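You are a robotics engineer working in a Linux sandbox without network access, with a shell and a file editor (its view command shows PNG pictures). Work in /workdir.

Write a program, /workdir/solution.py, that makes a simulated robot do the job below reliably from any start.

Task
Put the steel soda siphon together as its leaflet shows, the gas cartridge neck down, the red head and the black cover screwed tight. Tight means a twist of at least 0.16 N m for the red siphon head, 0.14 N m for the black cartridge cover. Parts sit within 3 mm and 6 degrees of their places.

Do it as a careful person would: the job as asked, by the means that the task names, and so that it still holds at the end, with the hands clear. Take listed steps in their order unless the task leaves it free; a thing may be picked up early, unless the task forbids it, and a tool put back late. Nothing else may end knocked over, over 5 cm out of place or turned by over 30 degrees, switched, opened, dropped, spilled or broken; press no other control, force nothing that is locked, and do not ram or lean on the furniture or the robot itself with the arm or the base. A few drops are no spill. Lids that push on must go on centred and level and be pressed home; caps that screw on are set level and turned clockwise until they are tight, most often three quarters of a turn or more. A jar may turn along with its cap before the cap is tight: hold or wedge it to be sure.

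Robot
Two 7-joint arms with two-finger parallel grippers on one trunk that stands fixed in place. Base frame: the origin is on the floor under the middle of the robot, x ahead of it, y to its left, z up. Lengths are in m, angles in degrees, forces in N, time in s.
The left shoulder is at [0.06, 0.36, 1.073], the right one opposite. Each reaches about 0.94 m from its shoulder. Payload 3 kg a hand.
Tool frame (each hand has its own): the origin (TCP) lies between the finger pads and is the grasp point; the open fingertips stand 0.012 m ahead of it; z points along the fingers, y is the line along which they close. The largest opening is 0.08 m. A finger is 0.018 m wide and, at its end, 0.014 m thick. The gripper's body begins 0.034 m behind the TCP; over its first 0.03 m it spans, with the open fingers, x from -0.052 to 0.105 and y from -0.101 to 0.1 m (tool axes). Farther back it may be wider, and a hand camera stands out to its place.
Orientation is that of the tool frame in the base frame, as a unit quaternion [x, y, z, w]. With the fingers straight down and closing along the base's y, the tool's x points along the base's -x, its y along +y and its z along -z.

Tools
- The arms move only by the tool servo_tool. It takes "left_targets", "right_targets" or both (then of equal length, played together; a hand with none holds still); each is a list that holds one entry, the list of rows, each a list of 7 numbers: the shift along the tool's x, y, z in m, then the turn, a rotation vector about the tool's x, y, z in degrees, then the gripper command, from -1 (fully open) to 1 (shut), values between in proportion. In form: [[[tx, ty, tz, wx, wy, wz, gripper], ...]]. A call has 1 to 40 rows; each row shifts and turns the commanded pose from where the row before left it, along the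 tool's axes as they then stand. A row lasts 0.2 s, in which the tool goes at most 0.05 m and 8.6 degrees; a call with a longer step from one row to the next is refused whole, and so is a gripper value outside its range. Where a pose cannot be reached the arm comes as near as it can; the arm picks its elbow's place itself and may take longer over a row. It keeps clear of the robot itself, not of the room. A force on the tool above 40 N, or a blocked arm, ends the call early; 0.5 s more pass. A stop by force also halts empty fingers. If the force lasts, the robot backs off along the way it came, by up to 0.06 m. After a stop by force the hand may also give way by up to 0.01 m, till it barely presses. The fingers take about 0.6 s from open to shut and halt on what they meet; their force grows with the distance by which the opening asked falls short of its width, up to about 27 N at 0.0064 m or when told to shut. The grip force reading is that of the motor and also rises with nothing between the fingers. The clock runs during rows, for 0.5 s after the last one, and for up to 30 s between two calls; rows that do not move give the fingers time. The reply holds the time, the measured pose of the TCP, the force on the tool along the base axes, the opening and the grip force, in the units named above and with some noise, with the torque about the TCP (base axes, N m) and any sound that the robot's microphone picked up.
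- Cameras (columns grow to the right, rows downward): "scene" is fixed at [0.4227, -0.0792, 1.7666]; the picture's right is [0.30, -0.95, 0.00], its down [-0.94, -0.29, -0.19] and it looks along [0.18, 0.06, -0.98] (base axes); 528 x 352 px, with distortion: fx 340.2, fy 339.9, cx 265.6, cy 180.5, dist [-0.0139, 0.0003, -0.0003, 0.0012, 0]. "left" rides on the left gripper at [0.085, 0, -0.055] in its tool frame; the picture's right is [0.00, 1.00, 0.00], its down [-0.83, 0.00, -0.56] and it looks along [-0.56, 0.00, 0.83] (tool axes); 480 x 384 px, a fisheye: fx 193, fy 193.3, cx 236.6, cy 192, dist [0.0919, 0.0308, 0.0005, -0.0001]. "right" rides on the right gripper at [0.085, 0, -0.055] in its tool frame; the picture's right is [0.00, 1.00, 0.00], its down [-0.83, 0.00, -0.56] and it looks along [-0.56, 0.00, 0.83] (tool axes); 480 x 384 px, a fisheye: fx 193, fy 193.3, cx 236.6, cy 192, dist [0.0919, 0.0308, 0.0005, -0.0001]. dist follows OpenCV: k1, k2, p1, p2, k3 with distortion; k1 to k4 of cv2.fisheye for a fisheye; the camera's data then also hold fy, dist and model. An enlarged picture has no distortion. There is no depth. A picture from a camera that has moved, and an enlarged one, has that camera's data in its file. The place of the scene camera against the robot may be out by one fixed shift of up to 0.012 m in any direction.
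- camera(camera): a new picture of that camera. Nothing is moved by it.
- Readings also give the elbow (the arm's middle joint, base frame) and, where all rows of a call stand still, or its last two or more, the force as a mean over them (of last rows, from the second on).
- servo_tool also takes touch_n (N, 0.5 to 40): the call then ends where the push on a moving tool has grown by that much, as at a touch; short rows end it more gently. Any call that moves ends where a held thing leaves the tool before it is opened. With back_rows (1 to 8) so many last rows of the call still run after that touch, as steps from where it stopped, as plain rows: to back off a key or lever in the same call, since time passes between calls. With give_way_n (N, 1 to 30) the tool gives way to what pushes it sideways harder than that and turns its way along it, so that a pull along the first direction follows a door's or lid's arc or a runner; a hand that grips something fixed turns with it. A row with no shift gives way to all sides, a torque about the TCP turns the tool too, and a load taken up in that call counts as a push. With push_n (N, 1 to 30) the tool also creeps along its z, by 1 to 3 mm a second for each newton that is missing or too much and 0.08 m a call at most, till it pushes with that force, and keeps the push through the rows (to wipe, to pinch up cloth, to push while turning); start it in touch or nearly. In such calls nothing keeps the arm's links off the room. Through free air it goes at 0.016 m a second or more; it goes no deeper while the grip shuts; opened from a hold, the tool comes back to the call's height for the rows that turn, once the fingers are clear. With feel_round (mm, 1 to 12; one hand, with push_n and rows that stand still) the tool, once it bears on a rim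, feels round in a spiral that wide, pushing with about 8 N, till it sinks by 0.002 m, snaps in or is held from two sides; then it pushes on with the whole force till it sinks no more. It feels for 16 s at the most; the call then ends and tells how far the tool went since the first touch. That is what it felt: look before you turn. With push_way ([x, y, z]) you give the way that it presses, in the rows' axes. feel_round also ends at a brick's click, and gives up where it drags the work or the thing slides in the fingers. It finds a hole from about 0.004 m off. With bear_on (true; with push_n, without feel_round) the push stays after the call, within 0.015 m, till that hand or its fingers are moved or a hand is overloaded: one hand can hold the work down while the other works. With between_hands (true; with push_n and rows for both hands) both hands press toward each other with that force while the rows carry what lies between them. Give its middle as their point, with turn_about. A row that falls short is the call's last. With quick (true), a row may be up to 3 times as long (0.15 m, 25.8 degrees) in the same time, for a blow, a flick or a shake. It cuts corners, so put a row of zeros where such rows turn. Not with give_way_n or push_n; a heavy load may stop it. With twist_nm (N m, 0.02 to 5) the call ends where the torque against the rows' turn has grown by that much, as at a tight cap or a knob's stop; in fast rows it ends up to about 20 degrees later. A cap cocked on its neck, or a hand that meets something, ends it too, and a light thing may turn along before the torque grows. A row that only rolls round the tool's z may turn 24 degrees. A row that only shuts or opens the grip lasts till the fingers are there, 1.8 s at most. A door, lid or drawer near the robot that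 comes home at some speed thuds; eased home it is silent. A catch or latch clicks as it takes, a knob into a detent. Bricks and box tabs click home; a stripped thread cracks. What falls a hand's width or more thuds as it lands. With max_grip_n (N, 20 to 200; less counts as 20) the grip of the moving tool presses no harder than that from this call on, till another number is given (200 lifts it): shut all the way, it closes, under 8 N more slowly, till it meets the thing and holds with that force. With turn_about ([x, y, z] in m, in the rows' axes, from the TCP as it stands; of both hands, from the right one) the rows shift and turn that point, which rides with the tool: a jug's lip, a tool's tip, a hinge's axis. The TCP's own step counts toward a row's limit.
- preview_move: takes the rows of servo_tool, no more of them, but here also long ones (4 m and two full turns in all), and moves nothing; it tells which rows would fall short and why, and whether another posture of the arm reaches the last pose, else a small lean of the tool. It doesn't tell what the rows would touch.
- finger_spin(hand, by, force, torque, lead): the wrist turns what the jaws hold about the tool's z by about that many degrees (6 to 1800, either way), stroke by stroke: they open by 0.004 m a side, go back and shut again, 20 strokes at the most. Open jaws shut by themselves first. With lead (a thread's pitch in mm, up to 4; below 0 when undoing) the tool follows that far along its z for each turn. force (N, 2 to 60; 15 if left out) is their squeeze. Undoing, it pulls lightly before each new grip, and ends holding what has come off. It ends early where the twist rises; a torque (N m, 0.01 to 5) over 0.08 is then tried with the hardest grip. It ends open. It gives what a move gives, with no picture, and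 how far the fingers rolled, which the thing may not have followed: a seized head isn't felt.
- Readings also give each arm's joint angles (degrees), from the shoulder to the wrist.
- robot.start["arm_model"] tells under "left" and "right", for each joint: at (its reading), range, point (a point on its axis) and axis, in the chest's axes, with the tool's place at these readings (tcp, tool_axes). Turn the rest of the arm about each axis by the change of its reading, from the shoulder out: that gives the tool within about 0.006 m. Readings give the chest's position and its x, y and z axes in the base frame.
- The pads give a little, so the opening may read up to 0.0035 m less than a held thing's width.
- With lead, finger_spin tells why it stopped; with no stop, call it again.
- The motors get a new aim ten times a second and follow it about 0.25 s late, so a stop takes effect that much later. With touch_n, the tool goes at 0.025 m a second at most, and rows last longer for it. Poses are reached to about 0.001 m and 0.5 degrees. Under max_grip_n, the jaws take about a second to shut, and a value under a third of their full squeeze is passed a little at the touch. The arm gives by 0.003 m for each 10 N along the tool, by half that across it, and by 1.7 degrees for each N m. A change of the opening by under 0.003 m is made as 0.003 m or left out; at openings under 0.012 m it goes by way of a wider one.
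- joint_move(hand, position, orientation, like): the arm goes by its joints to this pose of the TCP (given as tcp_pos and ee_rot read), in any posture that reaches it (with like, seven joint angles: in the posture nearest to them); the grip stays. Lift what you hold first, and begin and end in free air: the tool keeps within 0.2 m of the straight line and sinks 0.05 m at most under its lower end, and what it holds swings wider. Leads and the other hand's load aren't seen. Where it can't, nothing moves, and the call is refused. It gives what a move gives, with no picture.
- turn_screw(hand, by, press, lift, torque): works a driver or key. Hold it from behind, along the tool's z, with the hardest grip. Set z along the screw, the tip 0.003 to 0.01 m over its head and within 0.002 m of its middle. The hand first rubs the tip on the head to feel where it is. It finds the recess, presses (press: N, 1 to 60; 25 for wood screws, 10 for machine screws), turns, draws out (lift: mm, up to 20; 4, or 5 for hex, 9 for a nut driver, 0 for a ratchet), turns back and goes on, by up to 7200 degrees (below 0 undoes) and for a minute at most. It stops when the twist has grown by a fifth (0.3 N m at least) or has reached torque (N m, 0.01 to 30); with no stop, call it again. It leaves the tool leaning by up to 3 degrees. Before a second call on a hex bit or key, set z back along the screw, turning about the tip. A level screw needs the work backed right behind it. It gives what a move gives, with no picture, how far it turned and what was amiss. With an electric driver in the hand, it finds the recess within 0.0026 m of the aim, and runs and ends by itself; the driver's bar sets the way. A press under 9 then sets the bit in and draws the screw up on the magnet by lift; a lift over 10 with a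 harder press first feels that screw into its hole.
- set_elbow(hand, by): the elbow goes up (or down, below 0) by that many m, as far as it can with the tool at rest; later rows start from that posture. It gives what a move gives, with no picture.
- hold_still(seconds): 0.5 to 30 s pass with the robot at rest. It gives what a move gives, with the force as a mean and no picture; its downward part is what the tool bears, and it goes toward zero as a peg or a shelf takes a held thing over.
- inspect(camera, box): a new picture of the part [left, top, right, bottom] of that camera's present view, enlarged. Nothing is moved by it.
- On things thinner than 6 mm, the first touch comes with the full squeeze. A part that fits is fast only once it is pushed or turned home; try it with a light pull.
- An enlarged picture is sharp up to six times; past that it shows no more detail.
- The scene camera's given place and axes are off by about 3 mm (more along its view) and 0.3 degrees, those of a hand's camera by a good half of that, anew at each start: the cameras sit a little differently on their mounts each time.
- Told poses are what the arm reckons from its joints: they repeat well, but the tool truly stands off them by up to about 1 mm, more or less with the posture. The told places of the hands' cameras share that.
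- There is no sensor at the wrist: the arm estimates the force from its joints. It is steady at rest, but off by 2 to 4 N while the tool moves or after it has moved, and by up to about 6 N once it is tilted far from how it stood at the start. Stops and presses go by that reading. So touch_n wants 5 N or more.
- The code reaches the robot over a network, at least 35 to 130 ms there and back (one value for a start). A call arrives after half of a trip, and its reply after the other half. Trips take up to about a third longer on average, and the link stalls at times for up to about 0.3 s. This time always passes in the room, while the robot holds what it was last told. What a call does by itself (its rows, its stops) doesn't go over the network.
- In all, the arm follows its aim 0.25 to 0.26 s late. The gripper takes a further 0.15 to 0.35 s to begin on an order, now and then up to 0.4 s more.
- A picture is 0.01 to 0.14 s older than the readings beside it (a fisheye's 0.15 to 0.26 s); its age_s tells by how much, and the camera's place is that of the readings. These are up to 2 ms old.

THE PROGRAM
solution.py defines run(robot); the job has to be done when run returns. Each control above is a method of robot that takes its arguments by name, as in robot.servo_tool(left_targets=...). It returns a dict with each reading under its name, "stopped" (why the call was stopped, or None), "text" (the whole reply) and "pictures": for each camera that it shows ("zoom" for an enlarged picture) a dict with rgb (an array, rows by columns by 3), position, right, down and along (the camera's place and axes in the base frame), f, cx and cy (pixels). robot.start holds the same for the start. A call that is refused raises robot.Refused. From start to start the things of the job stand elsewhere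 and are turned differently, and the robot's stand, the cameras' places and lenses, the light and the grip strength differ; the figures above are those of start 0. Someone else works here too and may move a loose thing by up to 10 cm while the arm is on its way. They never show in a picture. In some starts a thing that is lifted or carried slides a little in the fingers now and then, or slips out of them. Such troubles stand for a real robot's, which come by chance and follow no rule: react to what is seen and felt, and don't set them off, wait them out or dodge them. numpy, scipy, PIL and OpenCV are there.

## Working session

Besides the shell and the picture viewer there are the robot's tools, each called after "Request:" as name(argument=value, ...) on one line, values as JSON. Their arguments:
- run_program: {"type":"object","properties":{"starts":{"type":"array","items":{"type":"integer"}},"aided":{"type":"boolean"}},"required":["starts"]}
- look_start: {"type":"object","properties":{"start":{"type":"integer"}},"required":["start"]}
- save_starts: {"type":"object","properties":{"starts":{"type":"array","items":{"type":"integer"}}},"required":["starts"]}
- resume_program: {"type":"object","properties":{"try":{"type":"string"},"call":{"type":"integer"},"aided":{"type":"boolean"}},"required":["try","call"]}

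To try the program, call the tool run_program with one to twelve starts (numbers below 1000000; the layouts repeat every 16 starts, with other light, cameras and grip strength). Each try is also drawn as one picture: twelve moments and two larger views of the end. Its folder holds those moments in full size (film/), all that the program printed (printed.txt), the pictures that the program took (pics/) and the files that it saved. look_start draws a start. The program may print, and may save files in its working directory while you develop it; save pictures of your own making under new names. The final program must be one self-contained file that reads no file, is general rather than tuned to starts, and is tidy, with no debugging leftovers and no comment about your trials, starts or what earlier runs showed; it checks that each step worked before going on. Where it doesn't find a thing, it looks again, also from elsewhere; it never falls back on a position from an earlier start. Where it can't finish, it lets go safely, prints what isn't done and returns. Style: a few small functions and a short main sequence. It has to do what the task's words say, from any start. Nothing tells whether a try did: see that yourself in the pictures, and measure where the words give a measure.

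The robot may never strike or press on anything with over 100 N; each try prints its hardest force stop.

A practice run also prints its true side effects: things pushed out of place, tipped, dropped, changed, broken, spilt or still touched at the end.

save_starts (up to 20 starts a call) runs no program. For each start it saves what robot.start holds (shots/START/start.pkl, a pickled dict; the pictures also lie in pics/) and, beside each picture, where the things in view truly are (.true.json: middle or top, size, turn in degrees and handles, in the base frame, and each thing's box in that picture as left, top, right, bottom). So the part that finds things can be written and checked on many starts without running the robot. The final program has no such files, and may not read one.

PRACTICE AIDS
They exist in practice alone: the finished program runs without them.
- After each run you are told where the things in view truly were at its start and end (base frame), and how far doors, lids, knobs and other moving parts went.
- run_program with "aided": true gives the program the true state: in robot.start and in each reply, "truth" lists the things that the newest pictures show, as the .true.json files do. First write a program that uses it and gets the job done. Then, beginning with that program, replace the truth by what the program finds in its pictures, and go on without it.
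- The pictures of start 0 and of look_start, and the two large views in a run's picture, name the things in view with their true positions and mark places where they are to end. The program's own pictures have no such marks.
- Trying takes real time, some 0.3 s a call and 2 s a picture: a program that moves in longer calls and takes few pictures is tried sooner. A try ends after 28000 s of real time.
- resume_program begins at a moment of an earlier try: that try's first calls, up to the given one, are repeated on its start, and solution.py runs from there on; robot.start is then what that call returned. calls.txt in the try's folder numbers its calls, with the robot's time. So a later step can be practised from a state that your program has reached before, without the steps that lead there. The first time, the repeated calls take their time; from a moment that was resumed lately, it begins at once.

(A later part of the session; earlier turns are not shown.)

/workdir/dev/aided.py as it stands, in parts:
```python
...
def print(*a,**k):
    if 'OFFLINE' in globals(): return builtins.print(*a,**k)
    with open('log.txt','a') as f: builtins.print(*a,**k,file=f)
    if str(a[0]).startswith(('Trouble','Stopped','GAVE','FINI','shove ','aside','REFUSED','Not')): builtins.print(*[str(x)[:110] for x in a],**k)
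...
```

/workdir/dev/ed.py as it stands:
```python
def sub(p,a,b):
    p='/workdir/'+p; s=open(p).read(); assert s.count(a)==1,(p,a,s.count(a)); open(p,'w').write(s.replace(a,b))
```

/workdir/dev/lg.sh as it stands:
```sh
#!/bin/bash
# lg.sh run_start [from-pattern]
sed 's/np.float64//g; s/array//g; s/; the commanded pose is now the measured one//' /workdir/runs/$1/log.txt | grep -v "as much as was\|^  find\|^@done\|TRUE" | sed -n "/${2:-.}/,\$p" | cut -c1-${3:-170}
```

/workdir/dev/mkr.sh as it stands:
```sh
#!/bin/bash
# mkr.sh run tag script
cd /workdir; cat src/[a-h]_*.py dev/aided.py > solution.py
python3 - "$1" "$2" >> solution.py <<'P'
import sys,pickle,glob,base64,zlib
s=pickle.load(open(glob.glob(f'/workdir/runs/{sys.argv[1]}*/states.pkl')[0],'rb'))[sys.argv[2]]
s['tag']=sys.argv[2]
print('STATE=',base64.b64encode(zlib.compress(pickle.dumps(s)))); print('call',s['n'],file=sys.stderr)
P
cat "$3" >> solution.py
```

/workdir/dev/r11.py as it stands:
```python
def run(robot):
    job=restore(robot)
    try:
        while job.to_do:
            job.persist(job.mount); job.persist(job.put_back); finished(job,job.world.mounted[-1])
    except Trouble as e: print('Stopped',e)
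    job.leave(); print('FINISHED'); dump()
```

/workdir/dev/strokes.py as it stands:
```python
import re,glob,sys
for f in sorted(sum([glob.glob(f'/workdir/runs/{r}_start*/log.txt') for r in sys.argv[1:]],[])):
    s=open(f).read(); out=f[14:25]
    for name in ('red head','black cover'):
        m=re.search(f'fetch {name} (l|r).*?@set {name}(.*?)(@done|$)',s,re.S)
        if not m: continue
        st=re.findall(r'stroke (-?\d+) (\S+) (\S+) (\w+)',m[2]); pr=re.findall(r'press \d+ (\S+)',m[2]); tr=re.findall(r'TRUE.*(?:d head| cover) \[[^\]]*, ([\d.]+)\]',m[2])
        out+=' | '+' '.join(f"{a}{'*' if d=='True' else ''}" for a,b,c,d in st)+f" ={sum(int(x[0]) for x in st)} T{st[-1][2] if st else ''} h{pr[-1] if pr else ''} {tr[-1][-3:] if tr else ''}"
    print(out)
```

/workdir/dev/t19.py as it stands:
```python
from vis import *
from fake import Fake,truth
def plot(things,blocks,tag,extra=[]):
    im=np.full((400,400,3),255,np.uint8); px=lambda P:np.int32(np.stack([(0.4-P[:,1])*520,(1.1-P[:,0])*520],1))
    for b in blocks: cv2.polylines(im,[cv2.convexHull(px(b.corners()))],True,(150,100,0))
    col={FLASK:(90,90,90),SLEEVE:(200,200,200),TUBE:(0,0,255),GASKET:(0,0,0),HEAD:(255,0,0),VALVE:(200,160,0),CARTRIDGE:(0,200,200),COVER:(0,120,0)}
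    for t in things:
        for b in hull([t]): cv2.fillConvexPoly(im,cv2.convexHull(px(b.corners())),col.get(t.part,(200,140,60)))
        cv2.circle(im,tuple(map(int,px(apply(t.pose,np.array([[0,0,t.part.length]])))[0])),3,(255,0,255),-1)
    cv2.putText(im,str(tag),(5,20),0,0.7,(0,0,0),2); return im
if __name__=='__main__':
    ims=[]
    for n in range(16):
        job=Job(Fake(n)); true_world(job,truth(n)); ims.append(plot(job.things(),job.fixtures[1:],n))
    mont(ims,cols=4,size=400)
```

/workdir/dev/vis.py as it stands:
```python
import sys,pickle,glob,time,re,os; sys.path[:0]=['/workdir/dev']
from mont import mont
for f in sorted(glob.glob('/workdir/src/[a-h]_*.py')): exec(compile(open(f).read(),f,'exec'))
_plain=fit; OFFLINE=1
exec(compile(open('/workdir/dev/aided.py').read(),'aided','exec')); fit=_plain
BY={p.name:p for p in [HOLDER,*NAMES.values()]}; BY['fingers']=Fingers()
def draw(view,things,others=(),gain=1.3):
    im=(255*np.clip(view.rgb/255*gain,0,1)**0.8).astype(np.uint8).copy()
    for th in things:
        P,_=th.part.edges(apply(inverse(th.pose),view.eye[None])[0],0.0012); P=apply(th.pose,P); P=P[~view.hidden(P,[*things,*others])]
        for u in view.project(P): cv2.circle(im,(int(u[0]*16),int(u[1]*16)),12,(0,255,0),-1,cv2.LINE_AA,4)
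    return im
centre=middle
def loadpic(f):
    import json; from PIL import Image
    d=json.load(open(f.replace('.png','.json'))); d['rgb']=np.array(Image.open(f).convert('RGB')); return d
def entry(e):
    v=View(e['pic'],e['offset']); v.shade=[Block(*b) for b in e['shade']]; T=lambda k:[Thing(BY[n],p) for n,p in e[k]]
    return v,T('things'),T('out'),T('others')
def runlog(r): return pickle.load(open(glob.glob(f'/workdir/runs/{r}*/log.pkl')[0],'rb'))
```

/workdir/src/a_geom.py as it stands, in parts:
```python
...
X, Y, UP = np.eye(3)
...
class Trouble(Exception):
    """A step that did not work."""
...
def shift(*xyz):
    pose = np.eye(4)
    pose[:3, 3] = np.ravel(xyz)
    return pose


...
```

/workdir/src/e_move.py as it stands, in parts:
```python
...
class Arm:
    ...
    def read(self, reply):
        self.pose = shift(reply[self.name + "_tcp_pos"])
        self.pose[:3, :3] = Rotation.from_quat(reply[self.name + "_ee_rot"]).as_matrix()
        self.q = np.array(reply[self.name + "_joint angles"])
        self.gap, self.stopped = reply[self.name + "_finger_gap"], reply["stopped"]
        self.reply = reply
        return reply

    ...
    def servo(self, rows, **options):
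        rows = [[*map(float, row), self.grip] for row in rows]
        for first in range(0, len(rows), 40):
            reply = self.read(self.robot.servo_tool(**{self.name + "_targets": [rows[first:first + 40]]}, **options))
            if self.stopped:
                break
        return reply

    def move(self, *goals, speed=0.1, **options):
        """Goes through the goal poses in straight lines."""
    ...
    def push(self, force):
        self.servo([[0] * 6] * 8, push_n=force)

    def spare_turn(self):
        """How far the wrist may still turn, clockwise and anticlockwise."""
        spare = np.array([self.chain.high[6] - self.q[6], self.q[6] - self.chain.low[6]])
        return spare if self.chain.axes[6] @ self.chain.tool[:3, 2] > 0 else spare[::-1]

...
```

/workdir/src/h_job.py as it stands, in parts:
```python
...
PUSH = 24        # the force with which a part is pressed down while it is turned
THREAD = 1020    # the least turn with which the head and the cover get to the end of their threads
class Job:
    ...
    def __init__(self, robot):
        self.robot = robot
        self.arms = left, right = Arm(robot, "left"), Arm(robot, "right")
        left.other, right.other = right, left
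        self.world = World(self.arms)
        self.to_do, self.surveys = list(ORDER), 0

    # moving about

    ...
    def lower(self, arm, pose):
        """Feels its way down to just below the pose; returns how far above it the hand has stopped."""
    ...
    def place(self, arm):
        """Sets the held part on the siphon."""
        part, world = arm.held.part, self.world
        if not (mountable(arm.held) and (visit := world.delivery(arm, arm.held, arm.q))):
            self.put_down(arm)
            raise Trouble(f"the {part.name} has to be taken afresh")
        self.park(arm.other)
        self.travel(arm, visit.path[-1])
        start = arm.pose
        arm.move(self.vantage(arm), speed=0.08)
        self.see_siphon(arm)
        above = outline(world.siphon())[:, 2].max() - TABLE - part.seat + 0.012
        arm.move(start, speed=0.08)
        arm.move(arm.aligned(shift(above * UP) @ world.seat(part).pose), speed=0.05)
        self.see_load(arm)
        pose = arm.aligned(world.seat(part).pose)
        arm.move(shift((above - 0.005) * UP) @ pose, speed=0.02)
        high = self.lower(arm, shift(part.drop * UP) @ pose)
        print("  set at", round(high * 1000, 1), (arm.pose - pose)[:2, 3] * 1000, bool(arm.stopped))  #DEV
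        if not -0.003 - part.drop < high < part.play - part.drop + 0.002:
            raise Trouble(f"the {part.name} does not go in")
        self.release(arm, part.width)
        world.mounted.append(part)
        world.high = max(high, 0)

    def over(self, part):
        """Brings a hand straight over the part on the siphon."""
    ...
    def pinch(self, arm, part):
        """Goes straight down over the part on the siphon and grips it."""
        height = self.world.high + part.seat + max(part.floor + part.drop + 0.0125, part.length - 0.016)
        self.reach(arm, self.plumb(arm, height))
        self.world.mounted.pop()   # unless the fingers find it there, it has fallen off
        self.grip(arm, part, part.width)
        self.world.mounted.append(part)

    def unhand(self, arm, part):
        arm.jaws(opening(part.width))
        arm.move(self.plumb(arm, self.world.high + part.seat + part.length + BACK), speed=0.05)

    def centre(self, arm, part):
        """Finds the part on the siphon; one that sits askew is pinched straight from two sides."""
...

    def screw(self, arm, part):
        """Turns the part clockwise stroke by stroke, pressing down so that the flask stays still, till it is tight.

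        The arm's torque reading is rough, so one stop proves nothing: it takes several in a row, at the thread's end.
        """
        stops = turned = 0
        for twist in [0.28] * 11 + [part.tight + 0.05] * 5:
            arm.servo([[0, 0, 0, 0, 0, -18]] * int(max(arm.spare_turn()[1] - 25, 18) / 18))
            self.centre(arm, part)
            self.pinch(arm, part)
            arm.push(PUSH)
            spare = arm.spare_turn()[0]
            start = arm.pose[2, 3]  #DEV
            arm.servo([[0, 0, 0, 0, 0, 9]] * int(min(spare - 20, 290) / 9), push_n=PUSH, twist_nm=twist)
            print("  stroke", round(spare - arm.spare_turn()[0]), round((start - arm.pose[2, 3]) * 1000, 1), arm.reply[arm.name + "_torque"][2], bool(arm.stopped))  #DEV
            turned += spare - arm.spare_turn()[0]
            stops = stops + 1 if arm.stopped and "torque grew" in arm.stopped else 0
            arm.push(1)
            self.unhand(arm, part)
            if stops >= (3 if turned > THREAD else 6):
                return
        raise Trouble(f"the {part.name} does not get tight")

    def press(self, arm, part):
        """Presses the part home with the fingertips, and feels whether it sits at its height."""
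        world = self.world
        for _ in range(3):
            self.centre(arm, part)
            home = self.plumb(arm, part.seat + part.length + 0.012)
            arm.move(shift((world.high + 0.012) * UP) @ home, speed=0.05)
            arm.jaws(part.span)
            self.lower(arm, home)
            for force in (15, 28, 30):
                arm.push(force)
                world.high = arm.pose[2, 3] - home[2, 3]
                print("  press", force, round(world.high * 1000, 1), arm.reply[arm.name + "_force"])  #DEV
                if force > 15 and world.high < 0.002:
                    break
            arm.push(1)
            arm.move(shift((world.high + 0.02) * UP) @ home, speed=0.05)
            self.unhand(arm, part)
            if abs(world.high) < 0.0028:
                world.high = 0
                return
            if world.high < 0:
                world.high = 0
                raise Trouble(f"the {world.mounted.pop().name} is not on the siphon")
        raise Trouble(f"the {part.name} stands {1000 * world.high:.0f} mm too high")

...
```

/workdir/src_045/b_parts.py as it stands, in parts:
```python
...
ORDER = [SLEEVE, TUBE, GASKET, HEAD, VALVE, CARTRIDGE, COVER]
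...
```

```bash
cd /workdir; cat src/c_see.py src/f_survey.py
```

```text
# ---------------------------------------------------------------- seeing

CAMERA = frame((0.085, 0, -0.055), (-0.562, 0, 0.827), Y)   # in the tool's frame


class View:
    """A picture of a hand's camera, which sits off its told place by offset; the fingers stood gap apart."""

    def __init__(self, picture, offset=(0, 0, 0), gap=None, tool=None):
        self.lens, self.rgb = picture, picture["rgb"].astype(np.float32)
        told = frame(picture["position"], np.array(picture["along"]), picture["right"]) @ inverse(CAMERA)
        self.tool = told if tool is None else tool
        self.pose = self.tool @ shift(offset) @ CAMERA
        self.eye = self.pose[:3, 3]
        self.shade = [] if gap is None else [Block(self.tool @ shift(0, 0, -0.073), (0.023, 0.104, 0.04))] + [
            Block(self.tool @ shift(0, side * (gap / 2 + y), z), half) for side in (1, -1)
            for y, z, half in ((0.007, 0.003, (0.0095, 0.0075, 0.009)), (0.025, -0.02, (0.011, 0.017, 0.015)))]

    def project(self, points):
        x, y, z = np.moveaxis((points - self.eye) @ self.pose[:3, :3], -1, 0)
        if self.lens.get("model") == "fisheye":
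            off = np.hypot(x, y) + 1e-9
            a = np.arctan2(off, z)
            scale = a * np.polyval([*self.lens["dist"][::-1], 1], a * a) / off
        else:
            scale = 1 / np.maximum(z, 1e-6)
        return np.stack([self.lens["cx"] + self.lens["f"] * scale * x,
                         self.lens["cy"] + self.lens.get("fy", self.lens["f"]) * scale * y], -1)

    def blank(self, mask, things):
        for block in hull(things, 0.005):
            cv2.fillConvexPoly(mask, cv2.convexHull(np.int32(self.project(block.corners()).round())), 0)

    def hidden(self, points, things):
        """Which points lie outside the picture, or behind the hand or one of the things."""
        pixels = self.project(points)
        out = ((pixels < 4) | (pixels > np.array(self.rgb.shape[1::-1]) - 5)).any(1)
        rays = self.eye - points
        for thing in things:
            size = 0.02 + 0.55 * thing.part.length
            nearest = np.maximum(np.linalg.norm(points - middle(thing), axis=1, keepdims=True) - size, 0.0005)
            passed = points[:, None] + unit(rays)[:, None] * (nearest + 2 * size * np.linspace(0, 1, 90) ** 2)[..., None]
            out |= thing.part.contains(apply(inverse(thing.pose), passed)).any(1)
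        for block in self.shade:
            start, way = apply(inverse(block.pose), points), rays @ block.pose[:3, :3] + 1e-12
            ends = (np.multiply.outer([-1, 1], block.half)[:, None] - start) / way
            out |= np.maximum(ends.min(0).max(1), 0) < np.minimum(ends.max(0).min(1), 1)
        return out


def sample(image, pixels):
    maps = pixels.astype(np.float32).reshape(len(pixels), -1, 2)
    return cv2.remap(image, maps, None, cv2.INTER_LINEAR).reshape(*pixels.shape[:-1], -1)


def edge_scan(view, thing, solids, pivot, reach):
    """Edge strength across each visible edge of the thing, and how a small move about the pivot shifts that edge."""
    part, pose = thing
    points, runs = part.edges(apply(inverse(pose), view.eye[None])[0], 0.0012)
    points, runs = apply(pose, points), runs @ pose[:3, :3].T
    seen = ~view.hidden(points, solids)
    points, runs = points[seen], runs[seen]
    if not seen.any():
        return np.zeros((0, 2 * SCAN + 1)), np.zeros((0, 6))
    pixels = view.project(points)
    along = unit(view.project(points + 1e-5 * runs) - pixels)
    across = along[:, ::-1] * [1, -1]
    step = max(0.6, max(reach / SCAN, 0.00007) * view.lens["f"] / np.linalg.norm(points[0] - view.eye))
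    image = cv2.GaussianBlur(np.sqrt(view.rgb + 10), None, max(0.9, 0.7 * step))
    grid = (pixels[:, None, None] + across[:, None, None] * step * np.arange(-SCAN - 2, SCAN + 3)[:, None, None]
            + along[:, None, None] * np.linspace(-3, 3, 5)[:, None])
    strips = sample(image, grid).mean(2)
    slope = np.linalg.norm(strips[:, 2:] - strips[:, :-2], axis=2) / min(step, 1.5)
    peaks = (slope[:, 1:-1] >= slope[:, :-2]) & (slope[:, 1:-1] > slope[:, 2:])
    peaks &= ((grid[:, 2:-2, 2] > 3) & (grid[:, 2:-2, 2] < np.array(view.rgb.shape[1::-1]) - 4)).all(-1)
    axes = pivot[:3, :3].T
    moves = [*axes[:, None], *np.cross(axes[:, None], points - pivot[:3, 3])]
    shifts = np.stack([np.sum((view.project(points + 1e-5 * m) - pixels) * across, 1) for m in moves], 1)
    return peaks * slope[:, 1:-1] ** 2 / (slope[:, 1:-1] ** 2 + EDGE ** 2), shifts / (1e-5 * step)


SCAN, EDGE = 36, 0.25


def fit(view, things, pivot, doubt, others=()):
    """Moves things as one about the pivot frame, by about doubt (mm and degrees), till their edges meet the picture's.

    Returns the things and the share of their edges that the picture bears out.
    """
    doubt = np.array(doubt) * np.repeat([0.001, np.pi / 180], 3)
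    moved, rng = np.zeros(6), np.random.default_rng(0)
    offsets = np.arange(-SCAN, SCAN + 1.0)
    reach = 2.5 * doubt[:3].max() + doubt[3:].max() * things[0].part.length
    for narrow, starts in ((1, 150), (0.4, 40), (0.12, 1), (0, 1)):
        scans = [edge_scan(view, thing, [*things, *others], pivot, narrow * reach) for thing in things]
        edges, shifts = (np.vstack(arrays) for arrays in zip(*scans))
        if len(edges) < 25:
            return things, 0.0
        shifts = shifts * doubt
        moves = rng.normal(size=(starts, 6)) * narrow * (np.arange(starts) > 0)[:, None]
        for blur in (5, 3, 2, 1.3)[2 * (starts == 1):]:
            kernel = np.exp(-0.5 * ((offsets[:, None] - offsets) / blur) ** 2)
            mass, moment = edges @ kernel, (edges * offsets) @ kernel
            for _ in range(5):
                at = np.arange(len(edges)), np.clip(moves @ shifts.T + SCAN + 0.5, 0, 2 * SCAN).astype(int)
                weight = np.minimum(mass[at], 1) / (4 * blur ** 2)
                normal = np.einsum("kn,ni,nj->kij", weight, shifts, shifts, optimize=True) + np.eye(6)
                pull = (weight * moment[at] / (mass[at] + 1e-9)) @ shifts - moved
                moves = np.linalg.solve(normal, pull[..., None])[..., 0]
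        support = np.minimum(mass[at], 1).mean(1)
        best = np.argmax(support - 0.004 * np.sum((moves + moved) ** 2, 1))
        moved += moves[best]
        step = moves[best] * doubt
        change = pivot @ shift(step[:3]) @ turn(step[3:], 180 / np.pi) @ inverse(pivot)
        things, pivot = [Thing(part, change @ pose) for part, pose in things], pivot @ shift(step[:3])
    return things, support[best]


# ---------------------------------------------------------------- finding things

CELL = 0.003
GRID = np.stack(np.meshgrid(np.arange(0.42, 1.12, CELL), np.arange(-0.45, 0.5, CELL), TABLE, indexing="ij"), -1)[:, :, 0]
TINTS = np.float32([[1 / 3, 1 / 3, 1 / 3], [0.895, -0.005, -0.89], [0.665, -1.115, 0.45]])
COLOURS = {   # the limits of brightness, warmth and redness, against those of the table
    "wood": ((-9, -0.1, -0.1), (0.6, 0.1, 0.1)),
    "orange": ((-0.5, 0.1, -0.1), (0.7, 0.45, 0.15)),
    "brass": ((-9, 0.27, -9), (9, 9, -0.06)),
    "red": ((-9, -9, 0.17), (9, 9, 9)),
    "blue": ((-9, -9, -9), (9, -0.65, 9)),
    "black": ((-9, -0.65, -0.15), (-0.1, -0.13, 0.15)),
    "steel": ((-0.2, -0.65, -0.15), (9, -0.13, 0.15)),
    "white": ((0.5, -0.65, -0.15), (9, -0.13, 0.15))}


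def cells(points):
    return (points - GRID[0, 0])[..., :2] / CELL


def lookup(field, points):
    return ndimage.map_coordinates(field, cells(points).reshape(-1, 2).T, order=1, mode="nearest").reshape(points.shape[:-1])


def patches(mask, cells):
    """The mask without what is narrower than that many cells."""
    return ndimage.binary_opening(mask, np.ones((cells, cells)))


class Survey:
    """What several wide pictures of the table show together."""

    def __init__(self, views, loads):
        self.views, self.tints, self.valid, self.counts = views, [], [], {}
        for view, load in zip(views, loads):
            tints = np.log(cv2.GaussianBlur(view.rgb, None, 0.6) + 8) @ TINTS.T
            self.tints.append(tints - np.median(sample(tints, view.project(GRID[55:145, 100:215])), (0, 1)))
            rows, columns = np.indices(tints.shape[:2])
            self.valid.append(np.float32((rows < 238) & (np.hypot(rows - view.lens["cy"], columns - view.lens["cx"]) < 228)))
            view.blank(self.valid[-1], load)
        wood = ndimage.gaussian_filter(self.share("wood", 0), 2)
        self.table = np.outer(*(np.maximum.accumulate((wood > 0.5).mean(axis) > 0.2) for axis in (1, 0)))
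        covered = ndimage.binary_fill_holes(self.table & (wood < 0.4))
        self.leaflets = patches(covered & (GRID[..., 0] > 0.85), 21)
        rim = GRID[tuple(cv2.findContours(np.uint8(self.table), cv2.RETR_EXTERNAL, cv2.CHAIN_APPROX_NONE)[0][0][:, 0, ::-1].T)]
        self.backed = [cv2.fillPoly(0 * valid, [np.int32(view.project(rim))], 1) for view, valid in zip(views, self.valid)]
        self.free = ndimage.binary_dilation(self.table, iterations=10) & ~self.leaflets & ~patches(covered, 35)

    def count(self, colour, height):
        """For each cell: how many pictures see this colour at that height over it, and how many see the place."""
        key = colour, round(height, 3)
        if key not in self.counts:
            masks = np.multiply(self.valid, self.backed) if colour == "steel" else self.valid   # the floor is grey, too
            layers = [sample(np.dstack([(cv2.inRange(tints, *COLOURS[colour]) > 0) * mask, mask]), view.project(GRID + height * UP))
                      for view, tints, mask in zip(self.views, self.tints, masks)]
            self.counts[key] = np.moveaxis(sum(layers), 2, 0)
        return self.counts[key]

    def share(self, colour, height):
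        coloured, seen = self.count(colour, height)
        return coloured / (seen + 0.5)

    def strike(self, things):
        """Leaves out of the pictures what is known already."""
        self.counts = {}
        for view, valid in zip(self.views, self.valid):
            view.blank(valid, things)

    def match(self, marks, stance):
        """For each cell: how well the colours fill their places there, and end where they should."""
        around = np.dstack([*np.mgrid[-35:36, -35:36] * CELL, np.zeros((71, 71))])
        score = 0
        for colour, mark in marks:
            height = (stance @ mark.pose)[2, 3]
            away = mark.distance(apply(inverse(stance), around + height * UP))
            inside, halo = away < 0.001, (away > 0.005) & (away < 0.014)
            score += cv2.filter2D(self.share(colour, height) ** 2, -1, inside / inside.sum() - 1.5 * halo / halo.sum())
        return score / len(marks) * (1.5 if stance[2, 3] > 0.05 else 1)

    def candidates(self, part, marks):
        """The likeliest upright and lying poses of the part, best first."""
        found = []
        for _, stances in itertools.groupby(part.stances(), lying):
            stances = list(stances)
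            scores = np.array([self.match(marks, stance) for stance in stances])
            best = scores.max(0) * self.free
            for _ in range(4):
                cell = np.unravel_index(best.argmax(), best.shape)
                found.append((best[cell], shift(GRID[cell]) @ stances[scores[(..., *cell)].argmax()]))
                best[np.linalg.norm(GRID - GRID[cell], axis=2) < 0.03] = 0
        return [pose for score, pose in sorted(found, key=lambda candidate: -candidate[0]) if score > 0.05]


class Clutter:
    """All else that stands on the table: low things, and the leaflets that lean back behind them."""

    def __init__(self, survey):
        wood, seen = survey.count("wood", 0.003)
        self.low = patches(survey.table & (ndimage.gaussian_filter(wood - 0.45 * seen, 1) < -0.2), 4)
        self.table, self.inland = survey.table, ndimage.distance_transform_edt(survey.table, CELL)
        self.heights = np.maximum(0.036 * self.low, np.minimum(2.2 * CELL * survey.leaflets.cumsum(0), 0.28))
        self.gaps = ndimage.distance_transform_edt(np.arange(0.002, 0.4, 2 * CELL) > self.heights[::2, ::2, None], 2 * CELL)

    def distance(self, points):
        at = np.moveaxis((points - GRID[0, 0]) / (2 * CELL), -1, 0)
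        return ndimage.map_coordinates(self.gaps, at, order=1, mode="nearest")


def settle(views, things, doubt, others):
    """Fits resting things to the views, either end first; returns the first one's pose and the best view's support."""
    (part, pose), pivot = things[0], shift(middle(things[0]))
    flips = [turn(UP, 180)] if lying(pose) else [turn(X, 180)] if part in (VALVE, COVER) else []
    ends = [[Thing(t.part, pivot @ flip @ inverse(pivot) @ t.pose) for t in things] for flip in [np.eye(4), *flips]]
    doubts = (doubt, doubt, 1, 0.5, 0.5, 1.5 * doubt * lying(pose))
    end, fits = max(((end, [fit(view, end, pivot, doubts, others) for view in views]) for end in ends),
                    key=lambda option: sum(support for seen, support in option[1]))
    seen, support = max(fits, key=lambda found: found[1])
    moved = inverse(pivot) @ seen[0].pose @ inverse(end[0].pose) @ pivot
    return pivot @ frame(moved[:3, 3] * [1, 1, 0], UP, moved[:3, 0]) @ inverse(pivot) @ end[0].pose, support
```

```bash
cd /workdir; for r in runs/04[5-9]* runs/050*; do [ -f $r/log.txt ] || continue; echo -n "$(basename $r) "; grep -B1 -A3 "@set red head\|@set black cover" $r/log.txt | grep "set at\|top" | sed 's/np.float64//g' | awk '/set at/{printf "| set %s ", $3} /top/{if(!seen[NR]++) printf "top %s %s ", $2, $(NF-1)}'; echo; done | cut -c1-150; dev/lg.sh 050_start87 "fetch red" 150 | head -40
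```

```text
045_start61 
045_start62 
045_start64 
047_start61 | set 8.5 top 0.62 0.11] | set 6.2 top 0.58 -0.33] 
047_start62 | set 9.5 top 0.65 -0.59] | set 6.1 top 0.57 ] 
047_start63 | set 8.6 top 0.67 0.55] | set 5.4 top 0.67 ] 
047_start65 | set 8.3 top 0.59 1.05] | set 6.0 top 0.68 0.02] 
047_start72 
047_start80 | set 8.8 top 0.64 -0.23] | set 6.7 top 0.57 -0.66] 
048_start66 | set 10.2 top 0.62 -0.49] | set 6.7 top 0.64 ] 
048_start68 | set 9.7 top 0.67 -1.18] | set 6.0 top 0.67 -0.57] 
048_start71 | set 9.3 top 0.67 -0.93] | set 5.8 top 0.67 0.53] 
048_start72 | set 8.7 top 0.62 0.08] | set 5.8 top 0.57 -1.07] 
048_start73 | set 8.9 top 0.65 -0.23] | set 5.1 top 0.67 1.07] 
048_start74 | set 9.1 top 0.62 0.11] | set 6.5 top 0.61 -0.69] 
048_start75 | set 9.5 top 0.64 -1.02] | set 7.0 top 0.64 -1.33] 
048_start76 | set 9.0 top 0.68 ] | set 6.5 top 0.64 -0.58] 
049_start72 
050_start77 | set 8.7 top 0.57 -0.01] | set 6.1 top 0.62 0.12] 
050_start78 | set 9.8 top 0.6 -1.08] | set 6.7 top 0.62 -0.78] 
050_start79 | set 8.5 top 0.64 0.55] | set 3.8 top 0.69 2.51] 
050_start81 | set 7.8 top 0.64 0.93] | set 5.9 top 0.7 -0.62] 
050_start82 | set 9.8 top 0.57 -0.77] | set 6.2 top 0.65 -0.42] 
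050_start83 | set 8.8 top 0.6 -0.15] | set 5.9 top 0.61 -0.15] 
050_start84 | set 8.3 top 0.6 -1.03] | set 6.7 top 0.66 -1.59] 
050_start85 | set 9.6 top 0.6 -0.31] | set 6.3 top 0.61 -0.28] 
050_start86 
050_start87 | set 9.1 top 0.6 ] | set 4.8 top 0.65 1.06] 
fetch red head right lean 45 2.78
  close 0.66 [-0.5  -0.47  0.  ]
  gap 0.0232 29.2
  getaway [0.54 0.06 0.78] [0.   0.   0.13 0.1  0.06 0.22 0.1  0.06 0.22] 34.1 28.9
  load [0.77 0.77 0.77 0.77 0.77 0.77 0.77] 0.4 [-0.24  0.12 -0.04]
  vantage [ 0.    0.04  0.   20.  ] 1.01
  siphon 0.42 [ 0.33  1.07 -0.66]
  load [0.72 0.7  0.71 0.7  0.69 0.72 0.7 ] 0.2 [-0.14 -0.03  0.14]
  set at 9.1 [-0.75  0.05] True
@set red head call 233
  top 0.6 [ -2.28   0.6  -10.3 ] 0.3
  gap 0.0235 28.5
  stroke 250 1.2 -0.01 True
  top 0.57 [ 1.28  0.15 -1.33] 0.3
  gap 0.0232 29.4
  stroke 5 -0.6 0.08 True
  top 0.59 [-1.2   0.61 -1.28] 0.2
  gap 0.0241 29.2
  stroke 246 1.9 -0.06 False
  top 0.59 [ 0.6  -0.2  -1.73] 0.3
  gap 0.0238 29.0
  stroke 19 -0.5 0.04 True
  top 0.58 [ 0.65  1.03 -1.44] 0.3
  gap 0.0241 29.1
  stroke 47 1.6 0.26 True
  top 0.59 [-0.53  0.42 -1.2 ] 0.2
  gap 0.0232 28.8
  stroke 11 -0.3 0.12 True
  top 0.61 [ 0.55  0.6  -1.26] 0.2
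  gap 0.0241 29.2
  stroke 57 1.7 0.22 True
  top 0.57 [-0.35 -0.68 -1.36] 0.3
  gap 0.0238 28.6
  stroke 29 -0.2 -0.01 True
  top 0.6 [ 0.21  0.47 -1.5 ] 0.2
  gap 0.0235 28.8
  stroke 245 3.4 0.1 False
  top 0.62 [-0.28  1.17 -1.28] 0.2
  gap 0.0235 29.3
  stroke 71 1.3 0.18 True
```

```bash
cd /workdir; cat > /tmp/e.py <<'E'
import sys; sys.path.insert(0,'dev')
from ed import sub
p='src/h_job.py'
s=open(p).read()
a=s.index('    def screw(self, arm, part):'); b=s.index('    def press(self, arm, part):')
s=s[:a]+'''    def rethread(self, arm, part):
        """Lifts the gripped part, which has slid past the start of its thread, and sets it on again."""
        start = arm.pose
        arm.move(shift((part.play + 0.009) * UP) @ start, speed=0.02)
        self.world.high, self.turned = max(self.lower(arm, start), 0), 0
        print("Not caught, set again at", round(self.world.high * 1000, 1))  #DEV

    def stroke(self, arm, twist):
        """Turns the gripped part clockwise, pressing down so that the flask stays still; tells whether it met the twist."""
        arm.push(PUSH)
        spare = arm.spare_turn()[0]
        start = arm.pose[2, 3]  #DEV
        arm.servo([[0, 0, 0, 0, 0, 9]] * int(min(spare - 20, 290) / 9), push_n=PUSH, twist_nm=twist)
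        print("  stroke", round(spare - arm.spare_turn()[0]), round((start - arm.pose[2, 3]) * 1000, 1), arm.reply[arm.name + "_torque"][2], bool(arm.stopped))  #DEV
        self.turned += spare - arm.spare_turn()[0]
        met = "torque grew" in (arm.stopped or "")
        arm.push(1)
        return met

    def screw(self, arm, part):
        """Screws the part tight. The arm's torque reading is rough: it takes three stops in a row, at the thread's end."""
        stops = 0
        for count, twist in enumerate([0.28] * 12 + [part.tight + 0.05] * 5):
            arm.servo([[0, 0, 0, 0, 0, -18]] * int(max(arm.spare_turn()[1] - 25, 18) / 18))
            self.centre(arm, part)
            self.pinch(arm, part)
            if count < 4 and self.turned < 300 and self.world.high < 0.002:
                self.rethread(arm, part)
            else:
                stops = stops + 1 if self.stroke(arm, twist) else 0
            self.unhand(arm, part)
            if stops >= 3 and self.turned > THREAD:
                return
        raise Trouble(f"the {part.name} does not get tight")

'''+s[b:]
open(p,'w').write(s)
sub(p,'''        self.to_do, self.surveys = list(ORDER), 0
''','''        self.to_do, self.surveys = list(ORDER), 0
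        self.turned = 0   # how far the part that was set last has been turned
''')
sub(p,'''        world.high = max(high, 0)

    def over''','''        world.high, self.turned = max(high, 0), 0

    def over''')
E
python3 /tmp/e.py; dev/mkr.sh 050_start87 "set red head" dev/r11.py; grep -l "left the tool" runs/04[2-9]*/log.txt runs/05*/log.txt; ls -d runs/04[2-9]* runs/050* | wc -l
```

```text
runs/042_start52/log.txt
runs/042_start53/log.txt
runs/042_start55/log.txt
runs/042_start57/log.txt
runs/043_start52/log.txt
runs/044_start62/log.txt
runs/044_start63/log.txt
runs/044_start67/log.txt
runs/044_start70/log.txt
runs/047_start72/log.txt
runs/048_start73/log.txt
runs/050_start85/log.txt
runs/050_start86/log.txt
49call 233
```

Request:
resume_program(try="050_start87", call=233, aided=true)

```text
start 87: the program ran to its end; ended at 947 s after 331 calls; force stops 0; side effects: none; picture: runs/052_start87/film.png
truly, at the start (base frame, m): steel siphon flask middle [0.688, -0.073, 0.822], turned 82.0 degrees; white level sleeve middle [0.637, 0.112, 0.864], turned -94.0 degrees; blue riser tube middle [0.692, 0.108, 0.824], turned -94.0 degrees; siphon gasket middle [0.608, -0.209, 0.744], turned 41.0 degrees; brass gas valve middle [0.832, -0.033, 0.756], turned -166.0 degrees; gas cartridge middle [0.734, -0.248, 0.773], turned -114.0 degrees; red siphon head middle [0.542, 0.059, 0.76], turned -83.0 degrees; black cartridge cover middle [0.823, -0.123, 0.756], turned 144.0 degrees; tube holder middle [0.664, 0.11, 0.81], turned -94.0 degrees; empanada middle [0.647, 0.275, 0.759], turned -86.0 degrees; empanada middle [0.73, 0.275, 0.759], turned -93.0 degrees; baking tray middle [0.725, 0.275, 0.745], turned -90.0 degrees; empanada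 box left front ear middle [0.596, 0.442, 0.741], turned to -0.0 degrees (shut 90.0, open 0.0); empanada middle [0.813, 0.275, 0.759], turned -88.0 degrees; empanada box inner wall middle [0.725, 0.393, 0.741], turned to 0.0 degrees (shut 90.0, open 0.0); empanada box wall top middle [0.725, 0.418, 0.741], turned to -0.0 degrees (shut 90.0, open 0.0)
truly, at the end (base frame, m): steel siphon flask middle [0.655, 0.004, 0.822], turned 14.0 degrees; gas cartridge middle [0.655, 0.004, 0.98], turned -177.0 degrees; red siphon head middle [0.658, 0.003, 0.925], turned 177.0 degrees; black cartridge cover middle [0.655, 0.004, 0.984], turned 16.0 degrees; empanada box left front ear middle [0.596, 0.442, 0.741], turned to -0.0 degrees (shut 90.0, open 0.0); empanada box left side middle [0.596, 0.543, 0.741], turned to 0.0 degrees (shut 90.0, open 0.0)
truly, parts that move: empanada box left front ear turns from 90 (shut) to 0 (open) degrees: -0 at the start, -0 to -0 on the way, -0 at the end; empanada box inner wall turns from 90 (shut) to 0 (open) degrees: 0 at the start, 0 to 0 on the way, 0 at the end; empanada box wall top turns from 90 (shut) to 0 (open) degrees: -0 at the start, -0 to -0 on the way, -0 at the end; empanada box left side turns from 90 (shut) to 0 (open) degrees: 0 at the start, 0 to 0 on the way, 0 at the end
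Not caught, set again at 7.3
aside black cover right 90 0.032 2.31
FINISHED
```

```bash
cd /workdir; dev/lg.sh 052_start87 . 130 | head -60; python3 dev/strokes.py 052_start87; for r in 042_start52 042_start53 042_start55 042_start57 043_start52 044_start62 044_start63 044_start67 044_start70 047_start72 048_start73 050_start85 050_start86; do echo "== $r"; grep -B4 -A2 "^STOP.*left the tool" runs/$r/log.txt | grep "fetch\|aside\|STOP\|SOUND\|shove" | cut -c1-130; done
```

```text
  top 0.61 [ -2.25   0.8  -10.52] 0.3
  gap 0.0232 28.5
Not caught, set again at 7.3
  top 0.64 [-0.71 -0.55  0.79] 0.4
  gap 0.0241 28.9
  stroke 272 3.9 0.0 False
  top 0.61 [-0.37  0.65 -2.28] 0.3
  gap 0.0241 29.8
  stroke 238 2.3 -0.04 False
  top 0.61 [ 0.15  0.64 -1.97] 0.2
  gap 0.0241 29.0
  stroke 37 2.4 0.08 True
  top 0.6 [ 1.73 -1.2  -0.53] 0.3
  gap 0.0235 29.2
  stroke 246 3.0 -0.11 False
  top 0.6 [-0.14  1.17 -2.19] 0.3
  gap 0.0232 29.0
  stroke 223 3.3 0.23 True
  top 0.58 [ 0.48  1.12 -1.99] 0.2
  gap 0.0241 28.9
  stroke 17 2.6 0.1 True
  top 0.61 [ 0.99  1.9  -0.83] 0.4
  gap 0.0238 29.6
  stroke 11 1.6 0.17 True
  top 0.59 [ 1.7   0.71 -0.8 ] 0.3
  press 15 0.1 [-0.9, -1.1, 14.8]
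  press 28 -0.1 [-2.6, -2.8, 27.4]
fetch brass valve right lean -30 4.72
  close 0.76 [-0.66  2.97  0.  ]
  gap 0.0162 29.1
  getaway [ 0.83 -0.03  0.78] [ 0.    0.    0.   -0.07 -0.04  0.   -0.07 -0.04  0.23] 13.8 10.2
  load [0.66 0.66 0.66 0.66 0.64 0.37 0.25] 0.3 [ 0.49 -0.06 -0.06]
  vantage [ 0.04 -0.04  0.   20.  ] 0.73
  siphon 0.49 [-0.16  0.67 -0.07]
  load [0.7  0.7  0.7  0.34 0.7  0.4  0.33] 0.1 [ 0.11  0.02 -0.05]
  set at -1.8 [-0.28  0.06] False
@set brass valve call 360
  top 0.87 [-0.06  0.73 -0.26] 0.3
  press 15 -0.1 [-2.7, -1.1, 14.1]
  press 28 -0.4 [-4.9, -3.6, 29.5]
fetch gas cartridge right lean 0 0.64
  close 0.64 [-0.99 -1.65  0.  ]
  gap 0.0174 28.9
  getaway [ 0.73 -0.25  0.79] [0.   0.   0.04 0.   0.16 0.04 0.   0.16 0.24] 31.7 16.8
  load [0.66 0.67 0.64 0.56 0.67 0.4  0.26] 0.3 [ 0.19 -0.14  0.2 ]
  vantage [0.   0.04 0.   0.  ] 0.8
  siphon 0.46 [0.34 0.63 0.03]
  load [0.78 0.78 0.79 0.79 0.79 0.32 0.4 ] 0.2 [-0.13  0.05  0.1 ]
  set at 14.3 [0.32 0.5 ] True
@set gas cartridge call 402
  top 0.64 [-1.73 -0.71  0.55] 1.6
  press 15 3.7 [-0.8, 0.5, 11.0]
  press 28 -0.9 [-2.9, -0.2, 28.0]
aside black cover right 90 0.032 2.31
  close 0.78 [0.05 3.15 0.  ]
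  gap 0.031 28.9
  getaway [ 0.82 -0.12  0.77] [ 0.    0.    0.   -0.1   0.06  0.28 -0.1   0.06  0.28] 14.6 10.3
  load [0.69 0.69 0.68 0.68 0.69 0.68 0.68] 1.0 [-0.29  0.22  0.14]
  put down [ 0.6  -0.1   0.76] [-0.81 -0.59  0.  ] 5.38
fetch black cover left lean 45 2.52
== 042_start52
STOP 506 joint_move stopped (right hand): the held thing left the tool; the commanded pose is now the measured one
SOUND 506 heard: thud, thud
== 042_start53
fetch brass valve right lean 0 1.16
STOP 325 joint_move stopped (right hand): the held thing left the tool; the commanded pose is now the measured one
SOUND 325 heard: thud
== 042_start55
fetch red head right lean 45 1.72
STOP 212 servo_tool stopped in row 4 (right hand): the held thing left the tool; the commanded pose is now the measured one
== 042_start57
  shoves flask now 19.3 best (np.float64(9.378522705935005), array([-0.18, -0.02,  0.  ]), 0.054) 25
shove flask right [-0.18 -0.02  0.  ] 0.054 0.13
STOP 76 servo_tool stopped in row 5 (right hand): the held thing left the tool; the commanded pose is now the measured one
== 043_start52
  shoves flask now 27.7 best [22.51] 113
shove flask right 15 [-0.01  0.02  0.01] [-0.02  0.04  0.01] 0.09
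STOP 69 servo_tool stopped in row 8 (right hand): the held thing left the tool; the commanded pose is now the measured one
== 044_start62
fetch brass valve right lean -15 1.44
STOP 564 servo_tool stopped in row 15 (right hand): the held thing left the tool; the commanded pose is now the measured one
SOUND 564 heard: thud
fetch brass valve left lean 45 4.31
STOP 642 servo_tool stopped in row 11 (left hand): the held thing left the tool; the commanded pose is now the measured one
SOUND 642 heard: thud
== 044_start63
fetch brass valve left lean 30 2.5
STOP 367 servo_tool stopped in row 1 (left hand): the held thing left the tool; the commanded pose is now the measured one
fetch brass valve left lean 45 5.34
STOP 429 joint_move stopped (left hand): the held thing left the tool; the commanded pose is now the measured one
SOUND 429 heard: thud
== 044_start67
fetch gas cartridge right lean 30 1.21
STOP 337 servo_tool stopped in row 13 (right hand): the held thing left the tool; the commanded pose is now the measured one
SOUND 337 heard: thud
fetch black cover left lean 45 4.7
STOP 430 servo_tool stopped in row 1 (left hand): the held thing left the tool; the commanded pose is now the measured one
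== 044_start70
fetch gasket right lean -45 4.66
STOP 222 servo_tool stopped in row 9 (right hand): the held thing left the tool; the commanded pose is now the measured one
SOUND 222 heard: thud
fetch black cover right lean -90 3.06
STOP 529 servo_tool stopped in row 9 (right hand): the held thing left the tool; the commanded pose is now the measured one
SOUND 529 heard: thud
== 047_start72
fetch red head left lean 45 2.65
STOP 218 servo_tool stopped in row 12 (left hand): the held thing left the tool; the commanded pose is now the measured one
SOUND 218 heard: thud
== 048_start73
fetch brass valve right lean 0 1.77
STOP 399 servo_tool stopped in row 1 (right hand): the held thing left the tool; the commanded pose is now the measured one
== 050_start85
fetch red head left lean 45 3.45
STOP 228 servo_tool stopped in row 4 (left hand): the held thing left the tool; the commanded pose is now the measured one
== 050_start86
STOP 185 joint_move stopped (left hand): the held thing left the tool; the commanded pose is now the measured one
SOUND 185 heard: thud
```

```bash
cd /workdir; cat dev/t20.py; echo ----; cat dev/t37.py | head -40; ls dev/*.py | tr '\n' ' '
```

```text
from vis import *
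from t19 import plot
import io,contextlib
class R:
    class Refused(Exception): pass
def load(folder,tag='survey1'):
    s=pickle.load(open(folder+'/states.pkl','rb'))[tag]; r=R(); r.start=s['start']
    for k in ('left','right'): r.start['pictures'][k]['rgb']=np.zeros((384,480,3),np.uint8)
    job=Job(r); unpack(job,s); return job,s
lean=lambda h:round(-np.degrees(np.arctan2(h.pose[0, 2], -h.pose[2, 2])))
def shove(w,m):
    o=io.StringIO()
    with contextlib.redirect_stdout(o): p=w.carry(m,w.shoves(m))
    if p:
        st=p[1][-1]*[1,1,0]
        if m is HOLDER: w.borrowed=w.borrowed+st
        w.places[m]=shift(st)@w.places[m]; print(f' [{m.name[:5]} {p[0].arm.name[0]}{lean(p[0].held)} {np.round(st[:2]*100)} via {np.round(p[1][1]*100)} {re.search("now [0-9.]+",o.getvalue()).group()}]',end='')
    return p
def simulate(w):
    shove(w,FLASK); im=plot(w.things(),[],'')
    for part in ORDER:
        for _ in range(5):
            th=Thing(part,w.places[part])
            if v:=w.direct(th): print(f' {part.name[-4:]}:{v.arm.name[0]}{lean(v.held)}/{v.cost:.1f}',end=''); break
            if picks:=w.picks(th):
                v=picks[0]; del w.places[part]; opts=[]
                for rest in w.rests(part):
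                    if d:=cheapest(w.visits([v.arm],[(0,v.held)],Thing(part,shift(0.002*UP)@rest.pose),w.things())):
                        on=w.direct(rest); opts.append((d.cost+(on.cost if on else 20),rest))
                c=cheapest(opts); print(f' [aside {v.arm.name[0]}{lean(v.held)}/{v.cost:.1f} -> {c and round(c[0],1)}]',end=''); w.places[part]=c[1].pose if c else th.pose
            elif not (shove(w,FLASK) or shove(w,HOLDER)): print(f' {part.name[-4:]}:NONE',end=''); break
        del w.places[part]; w.mounted.append(part)
        if np.linalg.norm(w.borrowed)>0.035:
            p=w.carry(HOLDER,w.tracks(HOLDER,-w.borrowed[None])); print(' [back',p and p[1][1],']',end='')
            if p: w.places[HOLDER]=shift(p[1][-1]*[1,1,0])@w.places[HOLDER]; w.borrowed=w.borrowed*0
        v=w.visits(w.arms,[(0,grasp(part,0))],Thing(part,shift(part.drop*UP)@w.seat(part).pose),w.things(part))
        if not v or v[0].cost>2.5: print('(over',v and round(v[0].cost,1),')',end='')
    return im
if __name__=='__main__':
    for a in sys.argv[1:]:
        f=sorted(glob.glob(f'/workdir/runs/*_start{a}/survey1.pkl'))[-1][:-12]; job,s=load(f); t=time.time(); w=job.world
        for n,p in NAMES.items():
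            if p is COVER and n in s['T']: w.places[p]=true_thing(s['T'][n]).pose
        print(a,int(a)%16,end=':'); im=simulate(w); print('',round(time.time()-t),'s',flush=True); cv2.imwrite(f'/tmp/plan{int(a)%16}.png',im[...,::-1])
----
from t20 import *
for a in sys.argv[1:]:
    f=sorted(glob.glob(f'/workdir/runs/04[347]_start{a}/survey1.pkl'))[-1][:-12]
    for i in (3,4,5,6):
        try: job,s=load(f,'done '+ORDER[i-1].name)
        except KeyError: continue
        w=job.world; part=ORDER[i]
        if part in w.places and (v:=w.direct(Thing(part,w.places[part]))):
            arm=v.arm; arm.pose=shift(0,0,0.02)@v.way[3]; arm.q=arm.chain.solve(arm.pose[None],v.path[3:4],10)[0][0]; arm.held=v.held; arm.gap=v.held.width; del w.places[part]
            t=time.time(); print(a,part.name[-5:],round(float(lookup(w.clutter.inland,arm.pose[:3,3][None])[0]),2),end=''); w.getaway(arm)
print(time.time()-t)
dev/aided.py dev/base0.py dev/common.py dev/ed.py dev/exp1.py dev/exp2.py dev/exp3.py dev/exp4.py dev/fake.py dev/m1.py dev/m2.py dev/m3.py dev/m4.py dev/m5.py dev/m6.py dev/m7.py dev/mont.py dev/r1.py dev/r10.py dev/r11.py dev/r12.py dev/r13.py dev/r14.py dev/r2.py dev/r3.py dev/r4.py dev/r5.py dev/r6.py dev/r7.py dev/r8.py dev/r9.py dev/refine.py dev/showfits.py dev/showg.py dev/strokes.py dev/t1.py dev/t10.py dev/t11.py dev/t12.py dev/t13.py dev/t14.py dev/t15.py dev/t16.py dev/t17.py dev/t18.py dev/t19.py dev/t2.py dev/t20.py dev/t21.py dev/t22.py dev/t23.py dev/t24.py dev/t25.py dev/t26.py dev/t27.py dev/t28.py dev/t29.py dev/t3.py dev/t30.py dev/t31.py dev/t32.py dev/t33.py dev/t34.py dev/t35.py dev/t36.py dev/t37.py dev/t4.py dev/t5.py dev/t6.py dev/t7.py dev/t8.py dev/t9.py dev/tools.py dev/vis.py 
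```

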